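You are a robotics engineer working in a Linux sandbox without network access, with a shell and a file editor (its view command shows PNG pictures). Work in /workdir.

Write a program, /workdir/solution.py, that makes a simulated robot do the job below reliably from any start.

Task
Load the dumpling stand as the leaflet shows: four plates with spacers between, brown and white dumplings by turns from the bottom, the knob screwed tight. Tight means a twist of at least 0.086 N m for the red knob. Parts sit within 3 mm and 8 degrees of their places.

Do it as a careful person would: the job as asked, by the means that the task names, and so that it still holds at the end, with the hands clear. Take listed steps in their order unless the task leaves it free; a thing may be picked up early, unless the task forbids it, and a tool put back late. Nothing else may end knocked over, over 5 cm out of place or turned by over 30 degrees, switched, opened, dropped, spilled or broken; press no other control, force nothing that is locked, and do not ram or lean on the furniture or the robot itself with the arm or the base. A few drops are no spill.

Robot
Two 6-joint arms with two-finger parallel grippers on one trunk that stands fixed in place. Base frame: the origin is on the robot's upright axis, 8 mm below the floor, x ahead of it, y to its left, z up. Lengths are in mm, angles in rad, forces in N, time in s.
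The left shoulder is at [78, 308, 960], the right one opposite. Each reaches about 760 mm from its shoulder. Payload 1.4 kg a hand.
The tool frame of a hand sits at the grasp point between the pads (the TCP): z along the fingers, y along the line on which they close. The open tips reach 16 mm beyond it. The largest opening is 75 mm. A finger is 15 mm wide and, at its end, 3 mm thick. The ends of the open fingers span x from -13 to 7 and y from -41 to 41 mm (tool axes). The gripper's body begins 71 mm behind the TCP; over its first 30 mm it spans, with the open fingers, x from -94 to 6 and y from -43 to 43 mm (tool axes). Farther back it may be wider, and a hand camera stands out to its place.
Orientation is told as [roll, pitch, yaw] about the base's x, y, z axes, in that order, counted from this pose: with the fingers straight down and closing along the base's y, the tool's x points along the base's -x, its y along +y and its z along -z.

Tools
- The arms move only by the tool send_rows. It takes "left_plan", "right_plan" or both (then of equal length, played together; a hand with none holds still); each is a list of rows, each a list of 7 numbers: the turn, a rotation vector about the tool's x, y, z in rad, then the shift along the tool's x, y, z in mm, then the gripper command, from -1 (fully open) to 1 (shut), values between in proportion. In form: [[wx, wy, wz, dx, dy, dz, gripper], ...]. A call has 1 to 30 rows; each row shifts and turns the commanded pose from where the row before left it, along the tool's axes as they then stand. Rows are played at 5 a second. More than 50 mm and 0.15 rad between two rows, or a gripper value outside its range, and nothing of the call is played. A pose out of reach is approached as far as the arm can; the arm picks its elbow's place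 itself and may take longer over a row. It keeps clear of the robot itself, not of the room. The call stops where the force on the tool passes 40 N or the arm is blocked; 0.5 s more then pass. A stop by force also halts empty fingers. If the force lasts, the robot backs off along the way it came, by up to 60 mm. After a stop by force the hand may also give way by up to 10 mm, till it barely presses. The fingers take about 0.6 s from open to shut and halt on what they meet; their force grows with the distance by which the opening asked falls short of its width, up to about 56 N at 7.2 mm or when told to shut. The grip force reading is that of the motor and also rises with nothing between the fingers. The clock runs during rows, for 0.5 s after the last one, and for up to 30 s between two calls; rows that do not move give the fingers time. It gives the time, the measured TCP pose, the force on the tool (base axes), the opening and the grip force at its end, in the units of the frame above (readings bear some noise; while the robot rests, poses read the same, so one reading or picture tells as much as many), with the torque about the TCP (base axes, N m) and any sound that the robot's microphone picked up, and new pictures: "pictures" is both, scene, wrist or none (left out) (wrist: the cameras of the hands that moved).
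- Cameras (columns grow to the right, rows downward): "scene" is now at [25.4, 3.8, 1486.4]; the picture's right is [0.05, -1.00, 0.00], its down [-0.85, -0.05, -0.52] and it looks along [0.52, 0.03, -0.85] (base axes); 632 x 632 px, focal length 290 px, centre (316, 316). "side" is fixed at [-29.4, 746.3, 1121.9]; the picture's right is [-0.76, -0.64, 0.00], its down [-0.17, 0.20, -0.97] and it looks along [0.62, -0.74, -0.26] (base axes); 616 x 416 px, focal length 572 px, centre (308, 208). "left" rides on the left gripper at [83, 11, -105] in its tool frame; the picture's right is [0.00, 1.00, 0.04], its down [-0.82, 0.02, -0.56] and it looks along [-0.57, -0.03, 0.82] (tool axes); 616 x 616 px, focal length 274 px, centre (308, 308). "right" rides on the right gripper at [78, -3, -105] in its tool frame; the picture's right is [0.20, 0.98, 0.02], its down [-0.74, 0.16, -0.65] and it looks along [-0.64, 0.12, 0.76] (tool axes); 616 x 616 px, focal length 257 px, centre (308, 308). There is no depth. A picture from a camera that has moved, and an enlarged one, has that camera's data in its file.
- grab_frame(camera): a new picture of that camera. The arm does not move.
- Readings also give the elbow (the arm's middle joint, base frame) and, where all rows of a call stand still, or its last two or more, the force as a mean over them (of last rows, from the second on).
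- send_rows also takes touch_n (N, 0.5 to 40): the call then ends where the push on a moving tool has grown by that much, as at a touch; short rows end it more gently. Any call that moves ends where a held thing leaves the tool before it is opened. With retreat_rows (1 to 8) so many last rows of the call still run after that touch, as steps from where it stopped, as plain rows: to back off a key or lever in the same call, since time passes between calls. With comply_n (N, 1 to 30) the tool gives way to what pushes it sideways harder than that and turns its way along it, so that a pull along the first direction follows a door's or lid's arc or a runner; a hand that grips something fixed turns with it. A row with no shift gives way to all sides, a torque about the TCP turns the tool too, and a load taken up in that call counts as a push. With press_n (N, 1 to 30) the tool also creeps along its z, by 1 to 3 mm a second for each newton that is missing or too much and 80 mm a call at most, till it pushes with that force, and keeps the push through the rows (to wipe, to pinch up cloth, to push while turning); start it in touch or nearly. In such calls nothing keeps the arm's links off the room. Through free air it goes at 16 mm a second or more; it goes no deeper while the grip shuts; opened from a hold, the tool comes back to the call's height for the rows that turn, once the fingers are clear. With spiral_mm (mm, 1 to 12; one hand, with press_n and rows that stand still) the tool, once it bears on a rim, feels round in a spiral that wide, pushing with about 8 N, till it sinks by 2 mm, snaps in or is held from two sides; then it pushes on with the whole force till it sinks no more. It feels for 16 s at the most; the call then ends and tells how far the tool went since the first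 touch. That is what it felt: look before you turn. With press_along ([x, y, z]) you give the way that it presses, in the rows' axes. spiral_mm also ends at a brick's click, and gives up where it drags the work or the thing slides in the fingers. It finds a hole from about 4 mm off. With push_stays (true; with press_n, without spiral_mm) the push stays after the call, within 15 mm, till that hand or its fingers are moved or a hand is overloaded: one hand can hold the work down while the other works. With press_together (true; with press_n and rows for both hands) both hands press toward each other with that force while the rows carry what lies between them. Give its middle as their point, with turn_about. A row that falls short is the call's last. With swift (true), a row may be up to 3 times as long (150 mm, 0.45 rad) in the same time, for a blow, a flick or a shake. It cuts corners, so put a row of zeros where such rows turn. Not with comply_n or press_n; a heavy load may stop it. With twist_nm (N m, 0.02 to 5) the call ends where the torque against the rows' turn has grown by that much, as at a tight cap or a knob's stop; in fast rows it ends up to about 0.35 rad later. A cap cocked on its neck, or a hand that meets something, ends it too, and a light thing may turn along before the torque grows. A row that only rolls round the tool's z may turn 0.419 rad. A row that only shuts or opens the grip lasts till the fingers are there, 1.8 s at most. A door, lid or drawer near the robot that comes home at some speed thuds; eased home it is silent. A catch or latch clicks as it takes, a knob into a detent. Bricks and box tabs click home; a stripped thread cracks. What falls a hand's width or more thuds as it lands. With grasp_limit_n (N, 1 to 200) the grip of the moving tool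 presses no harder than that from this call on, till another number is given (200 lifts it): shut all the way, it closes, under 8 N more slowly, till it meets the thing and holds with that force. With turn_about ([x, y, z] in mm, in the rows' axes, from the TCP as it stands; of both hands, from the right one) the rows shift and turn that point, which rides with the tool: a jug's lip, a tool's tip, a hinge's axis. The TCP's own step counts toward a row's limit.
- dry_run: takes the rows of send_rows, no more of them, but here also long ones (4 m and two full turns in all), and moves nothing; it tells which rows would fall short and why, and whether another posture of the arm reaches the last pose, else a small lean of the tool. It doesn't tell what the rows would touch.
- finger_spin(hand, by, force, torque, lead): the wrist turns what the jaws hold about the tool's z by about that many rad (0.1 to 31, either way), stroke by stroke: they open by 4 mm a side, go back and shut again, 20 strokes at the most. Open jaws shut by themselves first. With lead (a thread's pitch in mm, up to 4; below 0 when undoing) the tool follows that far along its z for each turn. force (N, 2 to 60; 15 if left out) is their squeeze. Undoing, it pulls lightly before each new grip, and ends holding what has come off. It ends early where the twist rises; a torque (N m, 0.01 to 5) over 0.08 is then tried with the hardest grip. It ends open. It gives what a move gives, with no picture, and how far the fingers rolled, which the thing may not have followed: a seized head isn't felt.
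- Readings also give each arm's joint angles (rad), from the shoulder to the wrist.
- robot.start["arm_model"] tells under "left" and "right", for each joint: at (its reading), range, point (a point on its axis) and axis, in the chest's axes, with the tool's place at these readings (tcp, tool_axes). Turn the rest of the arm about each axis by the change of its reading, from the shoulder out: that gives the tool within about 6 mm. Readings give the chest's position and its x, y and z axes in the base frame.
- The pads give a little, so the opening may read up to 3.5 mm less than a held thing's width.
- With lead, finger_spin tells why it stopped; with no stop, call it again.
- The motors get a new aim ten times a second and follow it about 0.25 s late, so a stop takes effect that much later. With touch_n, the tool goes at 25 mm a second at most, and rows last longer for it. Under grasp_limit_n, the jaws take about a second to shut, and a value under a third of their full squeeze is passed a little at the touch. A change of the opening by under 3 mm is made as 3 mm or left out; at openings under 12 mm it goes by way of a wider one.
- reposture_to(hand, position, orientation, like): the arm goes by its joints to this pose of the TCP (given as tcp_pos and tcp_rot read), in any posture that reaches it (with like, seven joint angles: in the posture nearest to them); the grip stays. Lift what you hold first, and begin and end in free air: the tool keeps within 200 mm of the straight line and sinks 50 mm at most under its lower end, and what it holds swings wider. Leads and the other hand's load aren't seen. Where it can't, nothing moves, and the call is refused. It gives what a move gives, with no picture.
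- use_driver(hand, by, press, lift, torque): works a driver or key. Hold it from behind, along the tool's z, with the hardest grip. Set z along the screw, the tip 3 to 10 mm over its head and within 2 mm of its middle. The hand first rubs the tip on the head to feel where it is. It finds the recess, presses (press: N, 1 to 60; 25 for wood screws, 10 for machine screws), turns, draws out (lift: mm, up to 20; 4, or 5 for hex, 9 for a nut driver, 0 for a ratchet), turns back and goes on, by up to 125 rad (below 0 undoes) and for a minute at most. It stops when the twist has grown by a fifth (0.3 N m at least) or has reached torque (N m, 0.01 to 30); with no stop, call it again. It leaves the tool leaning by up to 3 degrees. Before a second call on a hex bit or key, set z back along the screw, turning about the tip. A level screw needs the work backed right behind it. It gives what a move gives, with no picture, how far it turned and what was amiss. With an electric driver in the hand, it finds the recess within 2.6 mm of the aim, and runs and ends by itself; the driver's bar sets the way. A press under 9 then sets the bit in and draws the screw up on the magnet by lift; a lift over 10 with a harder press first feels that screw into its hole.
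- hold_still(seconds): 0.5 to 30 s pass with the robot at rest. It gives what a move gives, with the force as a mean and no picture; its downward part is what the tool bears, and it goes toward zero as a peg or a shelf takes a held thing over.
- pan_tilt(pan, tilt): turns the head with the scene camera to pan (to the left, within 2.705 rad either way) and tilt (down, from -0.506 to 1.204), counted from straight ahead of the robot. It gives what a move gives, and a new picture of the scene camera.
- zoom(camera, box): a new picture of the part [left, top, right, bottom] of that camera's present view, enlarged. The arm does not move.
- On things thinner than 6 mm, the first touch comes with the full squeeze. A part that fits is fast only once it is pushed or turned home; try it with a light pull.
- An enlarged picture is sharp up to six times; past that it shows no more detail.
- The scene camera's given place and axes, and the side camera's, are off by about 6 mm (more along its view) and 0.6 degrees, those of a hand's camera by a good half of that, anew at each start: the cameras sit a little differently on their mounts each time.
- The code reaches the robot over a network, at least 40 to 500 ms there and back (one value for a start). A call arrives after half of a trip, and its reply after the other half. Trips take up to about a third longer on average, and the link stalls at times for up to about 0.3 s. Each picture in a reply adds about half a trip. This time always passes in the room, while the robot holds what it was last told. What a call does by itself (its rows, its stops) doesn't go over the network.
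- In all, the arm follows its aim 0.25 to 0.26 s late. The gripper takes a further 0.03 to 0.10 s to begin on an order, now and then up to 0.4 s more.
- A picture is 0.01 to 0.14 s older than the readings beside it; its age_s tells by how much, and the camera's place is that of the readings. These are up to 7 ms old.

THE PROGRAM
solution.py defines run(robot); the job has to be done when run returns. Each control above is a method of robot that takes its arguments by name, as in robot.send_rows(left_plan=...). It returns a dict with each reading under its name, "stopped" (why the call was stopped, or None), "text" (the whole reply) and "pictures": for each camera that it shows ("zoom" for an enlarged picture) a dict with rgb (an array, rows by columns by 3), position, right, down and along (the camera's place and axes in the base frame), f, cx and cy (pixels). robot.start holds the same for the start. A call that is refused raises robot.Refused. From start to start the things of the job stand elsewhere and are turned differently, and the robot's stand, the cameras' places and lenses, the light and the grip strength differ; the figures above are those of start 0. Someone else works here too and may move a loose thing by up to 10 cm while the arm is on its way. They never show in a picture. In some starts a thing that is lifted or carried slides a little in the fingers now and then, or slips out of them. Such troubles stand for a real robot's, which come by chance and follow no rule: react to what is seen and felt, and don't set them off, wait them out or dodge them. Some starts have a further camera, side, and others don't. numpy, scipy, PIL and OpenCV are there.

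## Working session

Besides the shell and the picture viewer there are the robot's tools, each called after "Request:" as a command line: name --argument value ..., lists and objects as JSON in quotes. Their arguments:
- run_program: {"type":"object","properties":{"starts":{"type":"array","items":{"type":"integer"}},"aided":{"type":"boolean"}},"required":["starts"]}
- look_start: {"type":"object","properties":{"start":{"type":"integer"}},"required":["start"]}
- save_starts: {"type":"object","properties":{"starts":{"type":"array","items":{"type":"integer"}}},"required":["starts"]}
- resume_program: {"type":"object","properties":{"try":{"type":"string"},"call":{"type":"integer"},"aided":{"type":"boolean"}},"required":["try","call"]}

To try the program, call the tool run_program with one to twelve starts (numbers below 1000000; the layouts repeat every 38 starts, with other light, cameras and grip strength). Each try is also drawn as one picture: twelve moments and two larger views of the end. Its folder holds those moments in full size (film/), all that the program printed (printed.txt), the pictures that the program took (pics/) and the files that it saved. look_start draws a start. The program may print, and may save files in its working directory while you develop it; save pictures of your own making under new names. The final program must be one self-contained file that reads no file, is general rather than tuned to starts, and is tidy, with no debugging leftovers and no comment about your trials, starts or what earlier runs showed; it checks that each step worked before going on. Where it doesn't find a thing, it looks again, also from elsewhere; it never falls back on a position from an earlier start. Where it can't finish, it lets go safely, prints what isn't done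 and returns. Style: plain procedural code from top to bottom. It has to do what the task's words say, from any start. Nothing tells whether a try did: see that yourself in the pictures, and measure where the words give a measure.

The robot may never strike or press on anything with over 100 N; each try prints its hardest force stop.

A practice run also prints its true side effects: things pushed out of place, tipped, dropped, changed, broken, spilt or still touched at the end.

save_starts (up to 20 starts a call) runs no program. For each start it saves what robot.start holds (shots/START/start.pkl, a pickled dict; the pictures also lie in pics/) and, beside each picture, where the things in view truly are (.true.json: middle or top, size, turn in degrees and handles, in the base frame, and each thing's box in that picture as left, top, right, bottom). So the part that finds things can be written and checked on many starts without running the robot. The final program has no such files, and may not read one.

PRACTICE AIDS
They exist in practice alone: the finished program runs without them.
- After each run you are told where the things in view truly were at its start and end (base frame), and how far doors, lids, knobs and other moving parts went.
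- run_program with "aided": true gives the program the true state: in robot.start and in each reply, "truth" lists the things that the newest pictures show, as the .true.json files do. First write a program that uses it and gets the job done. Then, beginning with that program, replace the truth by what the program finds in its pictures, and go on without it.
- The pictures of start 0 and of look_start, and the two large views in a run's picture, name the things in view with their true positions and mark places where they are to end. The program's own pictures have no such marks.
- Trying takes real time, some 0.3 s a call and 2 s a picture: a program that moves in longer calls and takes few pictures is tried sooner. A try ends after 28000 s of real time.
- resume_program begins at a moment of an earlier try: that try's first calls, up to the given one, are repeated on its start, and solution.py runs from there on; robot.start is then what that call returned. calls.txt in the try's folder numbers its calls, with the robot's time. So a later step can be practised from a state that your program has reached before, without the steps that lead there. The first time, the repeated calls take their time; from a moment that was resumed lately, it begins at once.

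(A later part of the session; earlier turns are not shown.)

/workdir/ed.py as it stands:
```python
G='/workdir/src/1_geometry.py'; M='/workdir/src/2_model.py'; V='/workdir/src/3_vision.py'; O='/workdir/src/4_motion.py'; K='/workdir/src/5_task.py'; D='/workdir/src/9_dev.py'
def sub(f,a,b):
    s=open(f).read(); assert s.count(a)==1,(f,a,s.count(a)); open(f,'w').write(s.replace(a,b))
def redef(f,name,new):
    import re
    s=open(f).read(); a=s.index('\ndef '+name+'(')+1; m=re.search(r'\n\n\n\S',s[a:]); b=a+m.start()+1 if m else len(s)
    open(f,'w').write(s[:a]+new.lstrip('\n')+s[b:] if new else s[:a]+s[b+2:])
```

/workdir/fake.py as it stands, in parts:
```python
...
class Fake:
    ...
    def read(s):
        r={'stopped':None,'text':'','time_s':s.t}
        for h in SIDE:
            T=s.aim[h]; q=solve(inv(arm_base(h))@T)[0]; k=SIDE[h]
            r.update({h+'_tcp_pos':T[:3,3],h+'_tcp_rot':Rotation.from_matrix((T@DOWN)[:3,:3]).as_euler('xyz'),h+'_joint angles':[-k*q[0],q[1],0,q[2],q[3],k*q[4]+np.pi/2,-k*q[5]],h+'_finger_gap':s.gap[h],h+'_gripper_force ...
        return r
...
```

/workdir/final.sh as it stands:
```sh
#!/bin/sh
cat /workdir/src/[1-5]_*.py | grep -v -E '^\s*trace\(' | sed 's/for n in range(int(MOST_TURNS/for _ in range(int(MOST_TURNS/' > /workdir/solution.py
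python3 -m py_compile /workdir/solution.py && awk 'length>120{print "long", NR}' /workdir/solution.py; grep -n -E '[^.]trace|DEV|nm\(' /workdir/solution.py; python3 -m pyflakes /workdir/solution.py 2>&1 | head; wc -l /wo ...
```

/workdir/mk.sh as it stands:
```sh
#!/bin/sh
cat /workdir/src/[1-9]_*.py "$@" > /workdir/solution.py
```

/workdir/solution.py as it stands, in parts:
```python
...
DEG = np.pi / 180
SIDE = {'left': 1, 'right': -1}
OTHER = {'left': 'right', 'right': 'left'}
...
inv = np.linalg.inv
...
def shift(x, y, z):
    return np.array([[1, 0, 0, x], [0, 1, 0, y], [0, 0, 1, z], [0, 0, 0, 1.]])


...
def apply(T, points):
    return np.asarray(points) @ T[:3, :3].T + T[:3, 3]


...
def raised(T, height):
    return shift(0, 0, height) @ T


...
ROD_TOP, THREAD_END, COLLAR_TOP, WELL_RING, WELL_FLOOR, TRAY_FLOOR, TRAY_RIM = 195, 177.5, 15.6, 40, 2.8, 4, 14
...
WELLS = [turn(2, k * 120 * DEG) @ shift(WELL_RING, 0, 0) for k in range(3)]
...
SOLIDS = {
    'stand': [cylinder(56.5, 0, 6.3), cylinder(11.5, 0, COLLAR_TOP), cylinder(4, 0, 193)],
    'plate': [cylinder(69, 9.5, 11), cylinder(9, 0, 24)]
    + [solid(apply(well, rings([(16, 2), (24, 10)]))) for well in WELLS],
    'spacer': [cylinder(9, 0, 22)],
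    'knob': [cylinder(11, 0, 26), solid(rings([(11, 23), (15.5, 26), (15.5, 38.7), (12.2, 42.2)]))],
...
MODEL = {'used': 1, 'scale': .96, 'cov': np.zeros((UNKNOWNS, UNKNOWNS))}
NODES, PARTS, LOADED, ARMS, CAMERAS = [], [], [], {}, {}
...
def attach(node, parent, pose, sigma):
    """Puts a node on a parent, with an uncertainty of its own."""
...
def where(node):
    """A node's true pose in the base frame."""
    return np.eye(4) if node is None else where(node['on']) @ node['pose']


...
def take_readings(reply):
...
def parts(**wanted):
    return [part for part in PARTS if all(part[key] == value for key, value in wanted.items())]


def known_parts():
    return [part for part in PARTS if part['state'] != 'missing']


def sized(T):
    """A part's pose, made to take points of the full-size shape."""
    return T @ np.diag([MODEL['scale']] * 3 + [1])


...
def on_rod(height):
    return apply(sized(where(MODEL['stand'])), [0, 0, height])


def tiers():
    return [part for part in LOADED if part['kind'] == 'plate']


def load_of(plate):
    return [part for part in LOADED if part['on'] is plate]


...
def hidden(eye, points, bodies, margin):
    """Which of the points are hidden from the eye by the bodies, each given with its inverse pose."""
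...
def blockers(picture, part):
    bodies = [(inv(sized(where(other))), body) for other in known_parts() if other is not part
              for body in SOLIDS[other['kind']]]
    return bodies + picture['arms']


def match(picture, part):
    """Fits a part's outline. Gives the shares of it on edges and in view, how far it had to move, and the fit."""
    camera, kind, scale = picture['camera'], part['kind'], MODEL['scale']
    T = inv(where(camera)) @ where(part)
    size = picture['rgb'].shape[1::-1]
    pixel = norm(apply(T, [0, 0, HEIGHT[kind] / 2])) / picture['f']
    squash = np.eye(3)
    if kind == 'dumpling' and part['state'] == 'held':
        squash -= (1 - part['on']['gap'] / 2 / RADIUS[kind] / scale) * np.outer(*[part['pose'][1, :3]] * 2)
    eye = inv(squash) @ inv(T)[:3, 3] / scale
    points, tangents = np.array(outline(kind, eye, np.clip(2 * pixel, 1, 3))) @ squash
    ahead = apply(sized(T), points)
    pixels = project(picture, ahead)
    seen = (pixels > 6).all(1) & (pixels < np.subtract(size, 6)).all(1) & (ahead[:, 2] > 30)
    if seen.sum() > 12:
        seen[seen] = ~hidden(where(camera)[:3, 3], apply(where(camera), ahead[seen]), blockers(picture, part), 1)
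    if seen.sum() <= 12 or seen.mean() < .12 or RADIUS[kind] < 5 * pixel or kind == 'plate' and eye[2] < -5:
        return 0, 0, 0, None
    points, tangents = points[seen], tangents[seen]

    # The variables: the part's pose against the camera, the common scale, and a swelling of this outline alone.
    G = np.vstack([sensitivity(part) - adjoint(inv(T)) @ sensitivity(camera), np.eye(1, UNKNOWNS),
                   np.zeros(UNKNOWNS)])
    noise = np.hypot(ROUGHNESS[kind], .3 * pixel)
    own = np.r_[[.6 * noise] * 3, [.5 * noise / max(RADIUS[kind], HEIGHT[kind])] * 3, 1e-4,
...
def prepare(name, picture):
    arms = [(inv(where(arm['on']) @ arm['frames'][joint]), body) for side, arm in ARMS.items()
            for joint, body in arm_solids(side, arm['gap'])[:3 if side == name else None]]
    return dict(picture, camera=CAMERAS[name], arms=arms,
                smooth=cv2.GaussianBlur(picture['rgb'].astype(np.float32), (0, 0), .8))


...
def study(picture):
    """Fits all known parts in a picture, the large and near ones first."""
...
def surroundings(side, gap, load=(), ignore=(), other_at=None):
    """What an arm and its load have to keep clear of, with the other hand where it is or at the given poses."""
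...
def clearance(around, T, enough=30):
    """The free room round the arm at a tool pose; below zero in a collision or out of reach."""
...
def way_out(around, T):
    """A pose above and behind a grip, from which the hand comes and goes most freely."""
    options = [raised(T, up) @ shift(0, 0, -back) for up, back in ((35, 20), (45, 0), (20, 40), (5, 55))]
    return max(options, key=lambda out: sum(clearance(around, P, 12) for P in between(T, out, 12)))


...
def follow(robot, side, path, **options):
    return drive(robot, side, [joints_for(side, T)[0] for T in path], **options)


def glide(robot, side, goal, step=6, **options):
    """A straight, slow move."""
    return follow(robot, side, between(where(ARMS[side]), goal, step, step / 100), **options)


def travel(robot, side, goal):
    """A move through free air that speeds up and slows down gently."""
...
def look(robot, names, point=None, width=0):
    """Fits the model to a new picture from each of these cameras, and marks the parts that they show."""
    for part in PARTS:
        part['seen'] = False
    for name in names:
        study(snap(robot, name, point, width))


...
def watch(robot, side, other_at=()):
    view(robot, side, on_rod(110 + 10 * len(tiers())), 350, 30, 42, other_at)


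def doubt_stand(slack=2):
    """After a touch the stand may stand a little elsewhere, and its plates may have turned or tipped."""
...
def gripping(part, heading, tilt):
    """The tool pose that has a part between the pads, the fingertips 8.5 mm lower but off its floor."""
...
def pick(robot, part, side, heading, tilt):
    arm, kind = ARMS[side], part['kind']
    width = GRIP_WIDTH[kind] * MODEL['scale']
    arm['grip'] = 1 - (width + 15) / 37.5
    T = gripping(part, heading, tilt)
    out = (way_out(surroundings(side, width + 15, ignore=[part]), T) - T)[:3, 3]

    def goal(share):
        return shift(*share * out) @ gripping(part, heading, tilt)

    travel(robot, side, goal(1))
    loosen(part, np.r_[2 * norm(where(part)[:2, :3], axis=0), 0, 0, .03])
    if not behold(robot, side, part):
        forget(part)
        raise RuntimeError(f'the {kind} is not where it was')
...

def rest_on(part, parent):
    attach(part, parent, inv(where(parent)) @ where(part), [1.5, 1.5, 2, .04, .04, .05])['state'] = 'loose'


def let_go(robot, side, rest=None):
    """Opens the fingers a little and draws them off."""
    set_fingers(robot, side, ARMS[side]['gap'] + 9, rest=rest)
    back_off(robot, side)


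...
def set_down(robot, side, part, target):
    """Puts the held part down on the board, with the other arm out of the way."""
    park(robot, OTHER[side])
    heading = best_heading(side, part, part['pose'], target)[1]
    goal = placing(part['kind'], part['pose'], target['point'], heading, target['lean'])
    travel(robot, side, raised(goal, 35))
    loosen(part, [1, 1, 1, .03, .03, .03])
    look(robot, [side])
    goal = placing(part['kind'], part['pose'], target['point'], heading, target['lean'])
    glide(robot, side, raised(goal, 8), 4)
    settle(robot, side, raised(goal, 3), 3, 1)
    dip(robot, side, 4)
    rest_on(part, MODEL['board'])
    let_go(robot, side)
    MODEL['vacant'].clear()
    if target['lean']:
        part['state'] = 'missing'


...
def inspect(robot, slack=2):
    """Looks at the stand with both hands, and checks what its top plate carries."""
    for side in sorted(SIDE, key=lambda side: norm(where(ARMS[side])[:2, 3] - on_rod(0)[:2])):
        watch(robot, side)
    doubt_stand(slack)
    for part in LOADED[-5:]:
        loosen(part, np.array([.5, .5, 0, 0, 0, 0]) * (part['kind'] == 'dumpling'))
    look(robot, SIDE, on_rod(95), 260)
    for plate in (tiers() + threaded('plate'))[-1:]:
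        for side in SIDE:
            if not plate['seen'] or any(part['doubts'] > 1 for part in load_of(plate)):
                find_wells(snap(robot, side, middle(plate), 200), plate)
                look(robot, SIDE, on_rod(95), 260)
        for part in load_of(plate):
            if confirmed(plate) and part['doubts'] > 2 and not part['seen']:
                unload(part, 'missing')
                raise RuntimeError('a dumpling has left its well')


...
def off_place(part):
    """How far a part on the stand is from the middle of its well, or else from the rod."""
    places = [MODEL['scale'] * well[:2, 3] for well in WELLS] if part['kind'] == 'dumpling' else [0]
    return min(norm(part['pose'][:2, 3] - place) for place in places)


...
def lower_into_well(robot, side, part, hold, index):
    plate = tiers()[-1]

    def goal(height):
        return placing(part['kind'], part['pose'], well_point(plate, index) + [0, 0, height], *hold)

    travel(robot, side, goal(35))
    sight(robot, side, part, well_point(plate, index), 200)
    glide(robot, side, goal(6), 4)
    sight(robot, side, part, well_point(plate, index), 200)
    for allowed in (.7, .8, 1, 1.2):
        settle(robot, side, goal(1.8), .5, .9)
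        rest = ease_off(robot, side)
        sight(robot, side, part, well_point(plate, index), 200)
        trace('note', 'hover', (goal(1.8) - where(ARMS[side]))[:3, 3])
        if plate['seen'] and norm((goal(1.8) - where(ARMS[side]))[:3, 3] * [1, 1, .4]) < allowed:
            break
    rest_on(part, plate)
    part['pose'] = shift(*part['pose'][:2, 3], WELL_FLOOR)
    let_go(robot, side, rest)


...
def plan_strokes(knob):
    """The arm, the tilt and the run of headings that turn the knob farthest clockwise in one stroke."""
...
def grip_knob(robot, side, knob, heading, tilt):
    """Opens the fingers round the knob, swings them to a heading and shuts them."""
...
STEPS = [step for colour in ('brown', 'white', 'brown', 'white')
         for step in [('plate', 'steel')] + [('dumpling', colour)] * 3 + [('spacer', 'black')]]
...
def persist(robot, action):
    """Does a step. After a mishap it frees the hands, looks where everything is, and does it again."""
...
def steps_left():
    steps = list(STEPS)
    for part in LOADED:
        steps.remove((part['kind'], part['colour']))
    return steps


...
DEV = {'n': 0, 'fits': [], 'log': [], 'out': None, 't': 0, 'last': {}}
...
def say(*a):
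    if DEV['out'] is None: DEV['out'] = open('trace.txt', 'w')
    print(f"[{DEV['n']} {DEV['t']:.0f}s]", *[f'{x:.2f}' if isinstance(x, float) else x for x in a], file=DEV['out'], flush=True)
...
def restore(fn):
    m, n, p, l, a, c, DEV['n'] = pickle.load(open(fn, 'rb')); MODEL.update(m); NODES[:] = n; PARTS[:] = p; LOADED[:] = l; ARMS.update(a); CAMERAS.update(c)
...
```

View /tmp/k.png

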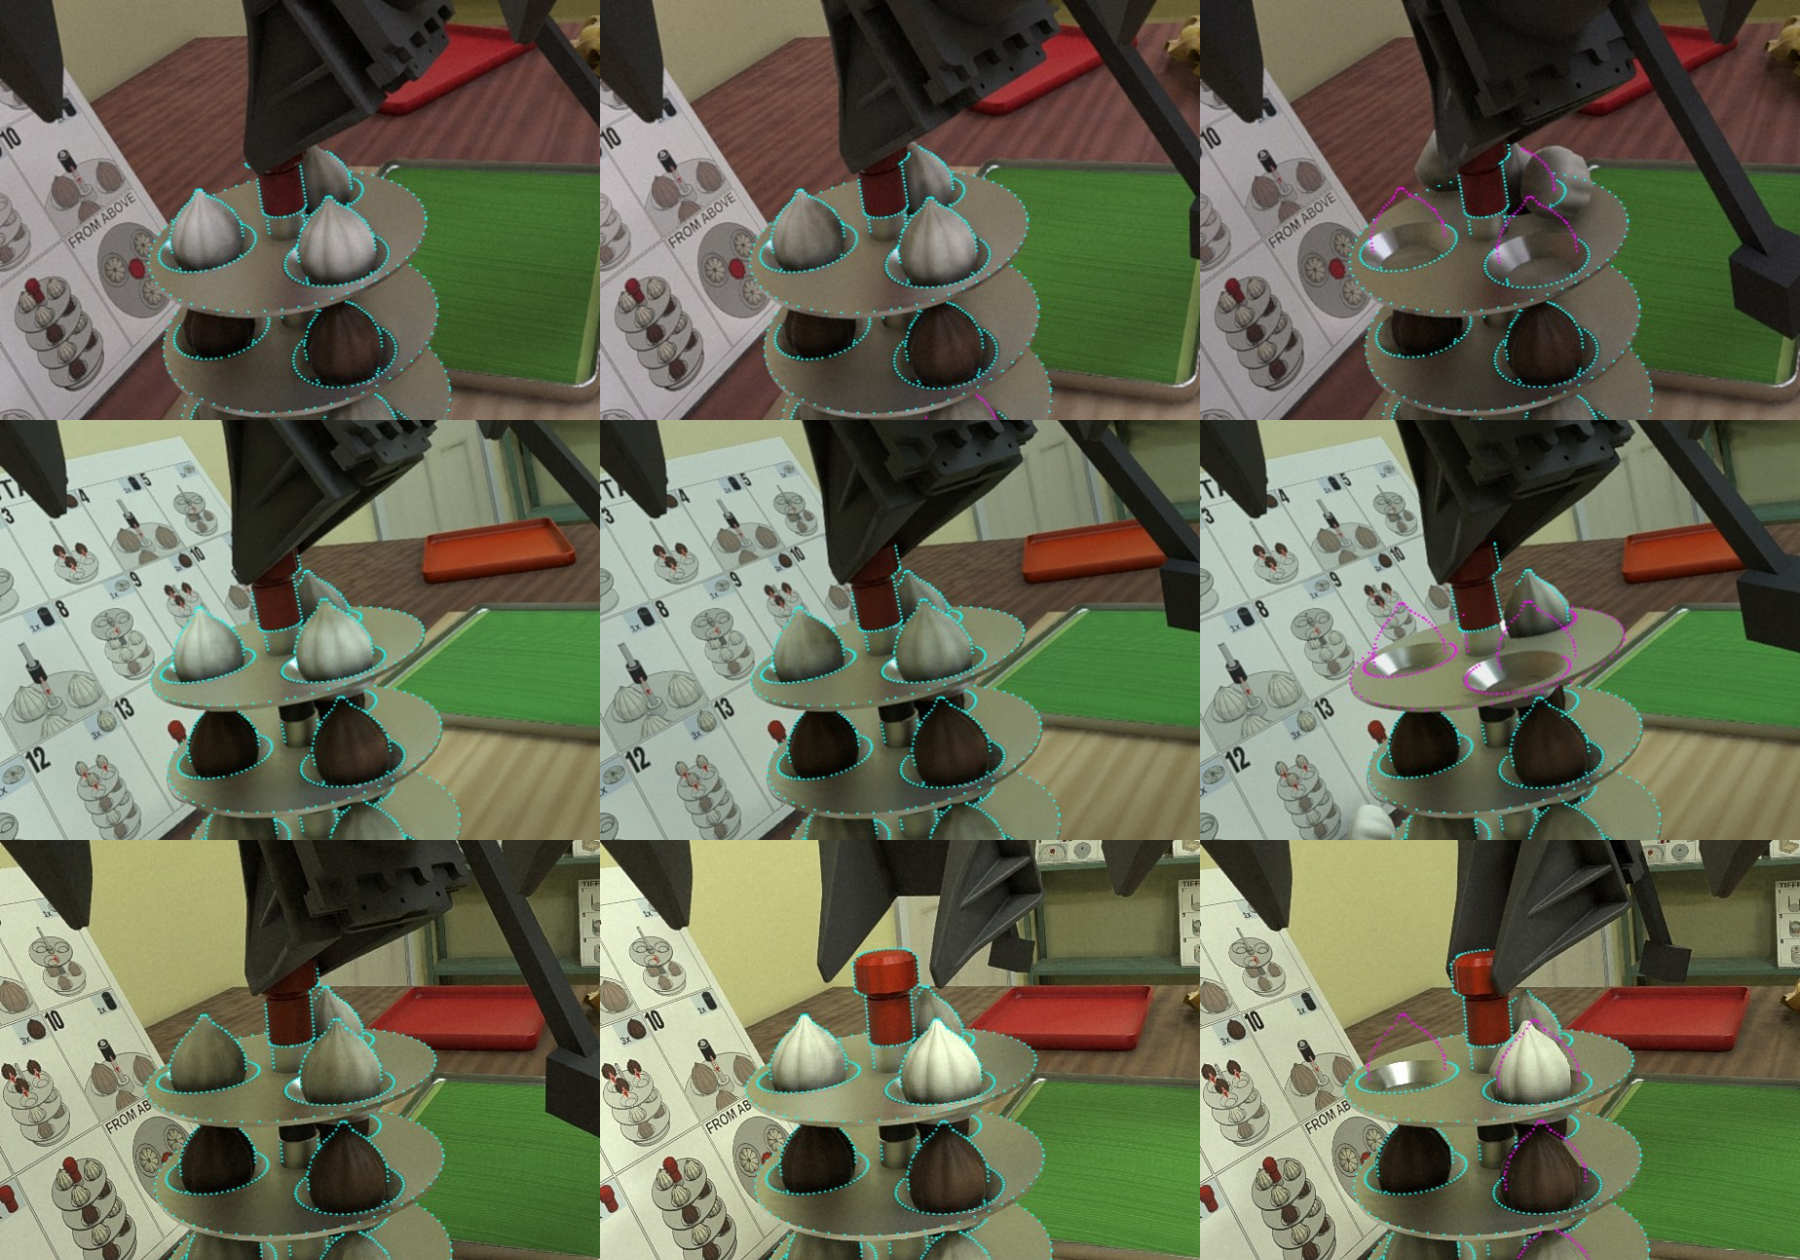

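```bash
cd /workdir && python3 - <<'E'
import cv2,numpy as np
d='071_start105'
cv2.imwrite('/tmp/k2.png',np.hstack([cv2.resize(cv2.imread(f'runs/{d}/o{n:04d}.jpg'),(600,600)) for n in (715,716,807)]))
E
sed -n '/^    quality = np.mean/,/^def seek/p' src/3_vision.py; sed -n '/^def find_axis/,/^def [a-z_]*(/p' src/3_vision.py; grep -h "NOTE placed True [0-9]" runs/0[67]*/trace.txt | awk '{print int($7+.5)}' | sort -n | uniq -c | tr '\n' ';'; echo; grep -h "REDO" runs/06[57]*/trace.txt runs/071*/trace.txt | awk '{print $6,$7}' | tr '\n' ';'
```

```text
    quality = np.mean((abs(miss) < .5 + 1.2 * sigma) & (strength > 6))
    surprise = step @ np.linalg.solve(prior, step)
    trace('fit', picture, part, pixels, quality, surprise, seen.mean(), spread, step)
    return quality * (surprise < 30), seen.mean(), surprise, (G, prior, information, step)


def fit(picture, part, least=.55):
    """Refines the model by a part's outline, and weighs up how far the picture bears the part out."""
    quality, share, _, result = match(picture, part)
    part['doubts'] = np.clip(part['doubts'] + 4 * share * (.5 - quality), 0, 3)
    if quality >= least:
        absorb(*result)
        part['seen'] = True
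    return quality >= least


def confirmed(part):
    return part['seen'] and part['doubts'] < .5


def seek(picture, node, moves, group):
def find_axis(picture, part, favour=.5):
    """Turns a dumpling in the model if its pleats clearly show that it stands or lies otherwise. Gives whether so."""
    poses = [where(part)] + [shift(*middle(part)) @ turn(2, a * DEG) @ turn(1, tip * DEG)
                             @ shift(0, 0, -MIDDLE['dumpling'] * MODEL['scale'])
                             for tip, a in [(0, 0), *itertools.product((30, 60, 90, 110, 130), range(0, 360, 12))]]
    scores = [pleat_score(picture, T) + favour * (lean_of(T) < 15 * DEG) for T in poses]
    trace('axis', part, scores[0], max(scores), poses[np.argmax(scores)])
    otherwise = max(scores) > scores[0] + .3
    if otherwise:
        attach(part, part['on'], inv(where(part['on'])) @ poses[np.argmax(scores)], [3, 3, 3, .15, .15, .05])
    return otherwise


def pose_scores(picture, spots, T, points, tangents, blur):
    723 3;    154 4;      4 5;      1 7;      8 8;
1.75 3.52;1.53 3.43;1.57 3.45;2.62 3.27;1.48 3.49;2.92 3.30;1.96 3.46;1.84 3.63;1.44 3.57;1.63 3.24;1.49 3.26;1.56 3.57;1.86 3.29;1.42 3.05;3.47 6.81;2.54 7.93;1.93 3.24;1.53 4.06;3.20 3.51;1.73 3.50;2.14 8.35;1.89 8.30;2.16 8.19;2.59 8.12;2.04 7.99;2.31 7.89;2.25 7.80;1.55 3.47;1.70 3.39;
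```

View /tmp/k2.png

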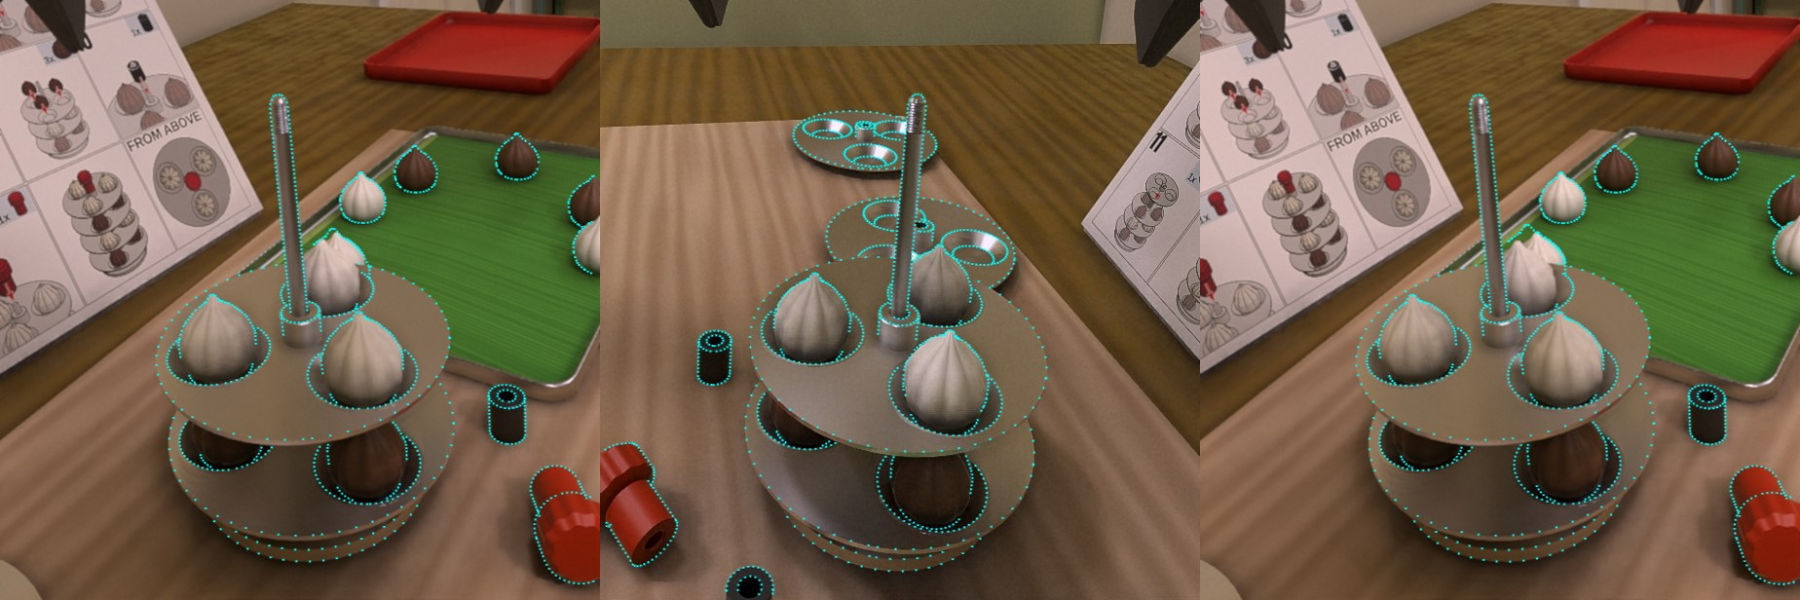

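```bash
cd /workdir && cat > /tmp/e.py <<'E'
from ed import *
sub(V,'''def match(picture, part):''','''def before_twin(eye, points, part):
    """Which of a dumpling's points have another of its colour right behind them, whose edge could be mistaken."""
    twins = [(inv(sized(where(other))), SOLIDS['dumpling'][0]) for other in known_parts()
             if other is not part and other['kind'] == 'dumpling' and other['colour'] == part['colour']]
    return hidden(eye, eye + 4 * (points - eye), twins, 0)


def match(picture, part):''')
sub(V,'''        seen[seen] = ~hidden(where(camera)[:3, 3], apply(where(camera), ahead[seen]), blockers(picture, part), 1)
''','''        sight_lines = where(camera)[:3, 3], apply(where(camera), ahead[seen])
        unclear = hidden(*sight_lines, blockers(picture, part), 1)
        if part['on'] is not MODEL['board']:
            unclear |= before_twin(*sight_lines, part)
        seen[seen] = ~unclear
''')
sub(K,'''    rest_on(part, plate)
    part['pose'] = shift(*part['pose'][:2, 3], WELL_FLOOR)
''','''    seat = shift(*(inv(where(plate)) @ where(part))[:2, 3], WELL_FLOOR)
    attach(part, plate, seat, [1.5, 1.5, .8, .04, .04, .05])['state'] = 'loose'
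''')
sub(K,'''def rest_on(part, parent):
    attach(part, parent, inv(where(parent)) @ where(part), [1.5, 1.5, 2, .04, .04, .05])['state'] = 'loose'
''','''def rest_on_board(part):
    board = MODEL['board']
    attach(part, board, inv(where(board)) @ where(part), [1.5, 1.5, 2, .04, .04, .05])['state'] = 'loose'
''')
s=open(K).read().replace("rest_on(part, MODEL['board'])","rest_on_board(part)"); open(K,'w').write(s)
sub(K,'''(part['kind'] == 'dumpling'))
    look(robot, SIDE, on_rod(95), 260)
''','''(part['kind'] == 'dumpling'))
    look(robot, ['right', 'left'], on_rod(95), 260)
''')
sub(K,'''    out = (way_out(surroundings(side, width + 15, ignore=[part]), T) - T)[:3, 3]
''','''    lift = [T, raised(T, 35)]
    if clearance(surroundings(OTHER[side], 75, ignore=PARTS, other_at=lift), where(ARMS[OTHER[side]])) < 20:
        watch(robot, OTHER[side], lift)
    out = (way_out(surroundings(side, width + 15, ignore=[part]), T) - T)[:3, 3]
''')
E
PYTHONPATH=. python3 /tmp/e.py && ./final.sh && python3 /tmp/lint.py
cat > x2.py <<'E'
STEPS[:] = [('plate','steel'),('spacer','black')]*3+[('plate','steel')]+[('dumpling','brown')]*3+[('knob','red')]
def load(robot):
    t0 = os.path.getmtime('trace.txt')
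    def late(m): return os.path.getmtime('trace.txt') - t0 > 60 * m
    while steps_left():
        if late(30) or DEV['t'] > 1400: return
        persist(robot, add_part)
    knob = parts(kind='knob')[0]
    inspect(robot)
    side, tilt, stroke = plan_strokes(knob)
    watch(robot, OTHER[side], [gripping(knob, heading, tilt) for heading in stroke[::2]])
    mid = (stroke[0] + stroke[-1]) / 2; a, b = mid + 45 * DEG, mid - 45 * DEG
    travel(robot, side, raised(gripping(knob, b, tilt), 20) @ shift(0, 0, -25))
    glide(robot, side, gripping(knob, b, tilt))
    grip_knob(robot, side, knob, b, tilt)
    def go(h0, h1, fast, push):
        say('PASS', 'tight' if h1 < h0 else 'loose', 'fast' if fast else 'slow', push)
        path = [gripping(knob, h, tilt) for h in np.linspace(h0, h1, 13 if fast else 19)]
        n = 12 if fast else 3
        for i in range(0, len(path) - 1, n):
            r = follow(robot, side, path[i:i + n + 1], learn=0, push=push)
            say('M', r[side + '_moment'][2])
    go(b, a, True, 10)
    for c in range(12):
        for fast, push in ((1, 7), (1, 1), (0, 7), (1, 7), (1, 1), (0, 1)):
            go(a, b, fast, push); go(b, a, fast, push)
        if late(38): break
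    say('PASS end end 0')
    let_go(robot, side)
def withdraw(robot): pass
E
./mk.sh x2.py && python3 -m py_compile solution.py && cat rp.py
```

```text
python3.13: No module named pyflakes
1972 /workdir/solution.py
twice [] unused ['run']
["    if np.trace(G @ MODEL['cov'] @ G.T) > .045 ** 2:"]
# exact replay of a try up to a call; dumps the model state after that call
import sys,os,glob,pickle,cv2,importlib.util,numpy as np
d='/workdir/runs/'+sys.argv[1]; N=int(sys.argv[2])
os.makedirs('/tmp/rp'+sys.argv[1],exist_ok=True); os.chdir('/tmp/rp'+sys.argv[1])
spec=importlib.util.spec_from_file_location('S',d+'/solution.py'); S=importlib.util.module_from_spec(spec); spec.loader.exec_module(S)
log=pickle.load(open(d+'/log.pkl','rb'))
files=sorted([f for f in glob.glob(d+'/pics/*.png') if not os.path.basename(f).startswith('000_')],key=lambda f:int(os.path.basename(f).split('_')[0]))
calls=[i for i,(n,k,r) in enumerate(log) if i and r.get('pictures')]
fn=dict(zip(calls[::-1],files[::-1])); print(len(calls),len(files))
rd=lambda f: cv2.imread(f)[...,::-1].copy()
class R:
    class Refused(Exception): pass
    def __init__(s):
        r=log[0][2]; s.start=dict(r,pictures={c:dict(p,rgb=rd(f'{d}/pics/000_{c}.png')) for c,p in r['pictures'].items()}); s.n=0
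    def __getattr__(s,name):
        def call(**kw):
            if s.n==N:
                f=sys._getframe(); hold=None
                while f:
                    hold=f.f_locals.get('hold',hold); f=f.f_back
                S.MODEL['hold']=hold
                for side,arm in S.ARMS.items(): arm['aim']=s.aims[side]
                pickle.dump(S.state(),open(f'{d}/r{N:04d}.pkl','wb')); print('dumped',hold); os._exit(0)
            s.n+=1; n,k,r=log[s.n]; s.aims={side:arm['aim'] for side,arm in S.ARMS.items()}
            if n!=name: print('diverged',s.n,n,name); os._exit(1)
            return dict(r,pictures={c:dict(p,rgb=rd(fn[s.n])) for c,p in r.get('pictures',{}).items()})
        return call
if len(sys.argv)>3: exec(open(sys.argv[3]).read(),S.__dict__)
S.run(R())
```

```bash
cd /workdir && cat > /tmp/t.py <<'E'
import sys,os,glob,pickle,cv2,importlib.util,numpy as np
d='/workdir/runs/071_start105'
os.makedirs('/tmp/tt',exist_ok=True); os.chdir('/tmp/tt')
exec(open('/workdir/solution.py').read())
log=pickle.load(open(d+'/log.pkl','rb'))
files=sorted([f for f in glob.glob(d+'/pics/*.png') if not os.path.basename(f).startswith('000_')],key=lambda f:int(os.path.basename(f).split('_')[0]))
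calls=[i for i,(n,k,r) in enumerate(log) if i and r.get('pictures')]
fn=dict(zip(calls[::-1],files[::-1]))
for order in ((715,716),(716,715),(807,808)):
    restore(d+'/c0618.pkl')
    for i in range(619,max(order)):
        if 'left_tcp_pos' in log[i][2]: take_readings(log[i][2])
    part=PARTS[13]; plate=tiers()[-1]; idx=({0,1,2}-{p['well'] for p in load_of(plate)}).pop()
    attach(part,plate,shift(*WELLS[idx][:2,3]*MODEL['scale'],WELL_FLOOR),[1.5,1.5,.8,.04,.04,.05]); doubt_stand()
    for n in order:
        name='left' if n in (715,807) else 'right'
        p=prepare(name,dict(log[n][2]['pictures']['zoom'],rgb=cv2.imread(fn[n])[...,::-1].copy())); part['seen']=False; study(p)
        print(n,name,part['seen'],part['doubts'],round(off_place(part),2),part['pose'][2,3].round(1))
print(clearance(surroundings('left',75,ignore=PARTS,other_at=[where(ARMS['right'])]),where(ARMS['left'])))
E
python3 /tmp/t.py
```

```text
715 left True 0.0 0.63 2.9
716 right True 0.0 0.85 3.2
716 right True 0.0 0.78 3.1
715 left True 0.0 0.86 3.2
807 left True 0.0 1.83 2.8
808 right True 0.0 2.26 3.3
30
```

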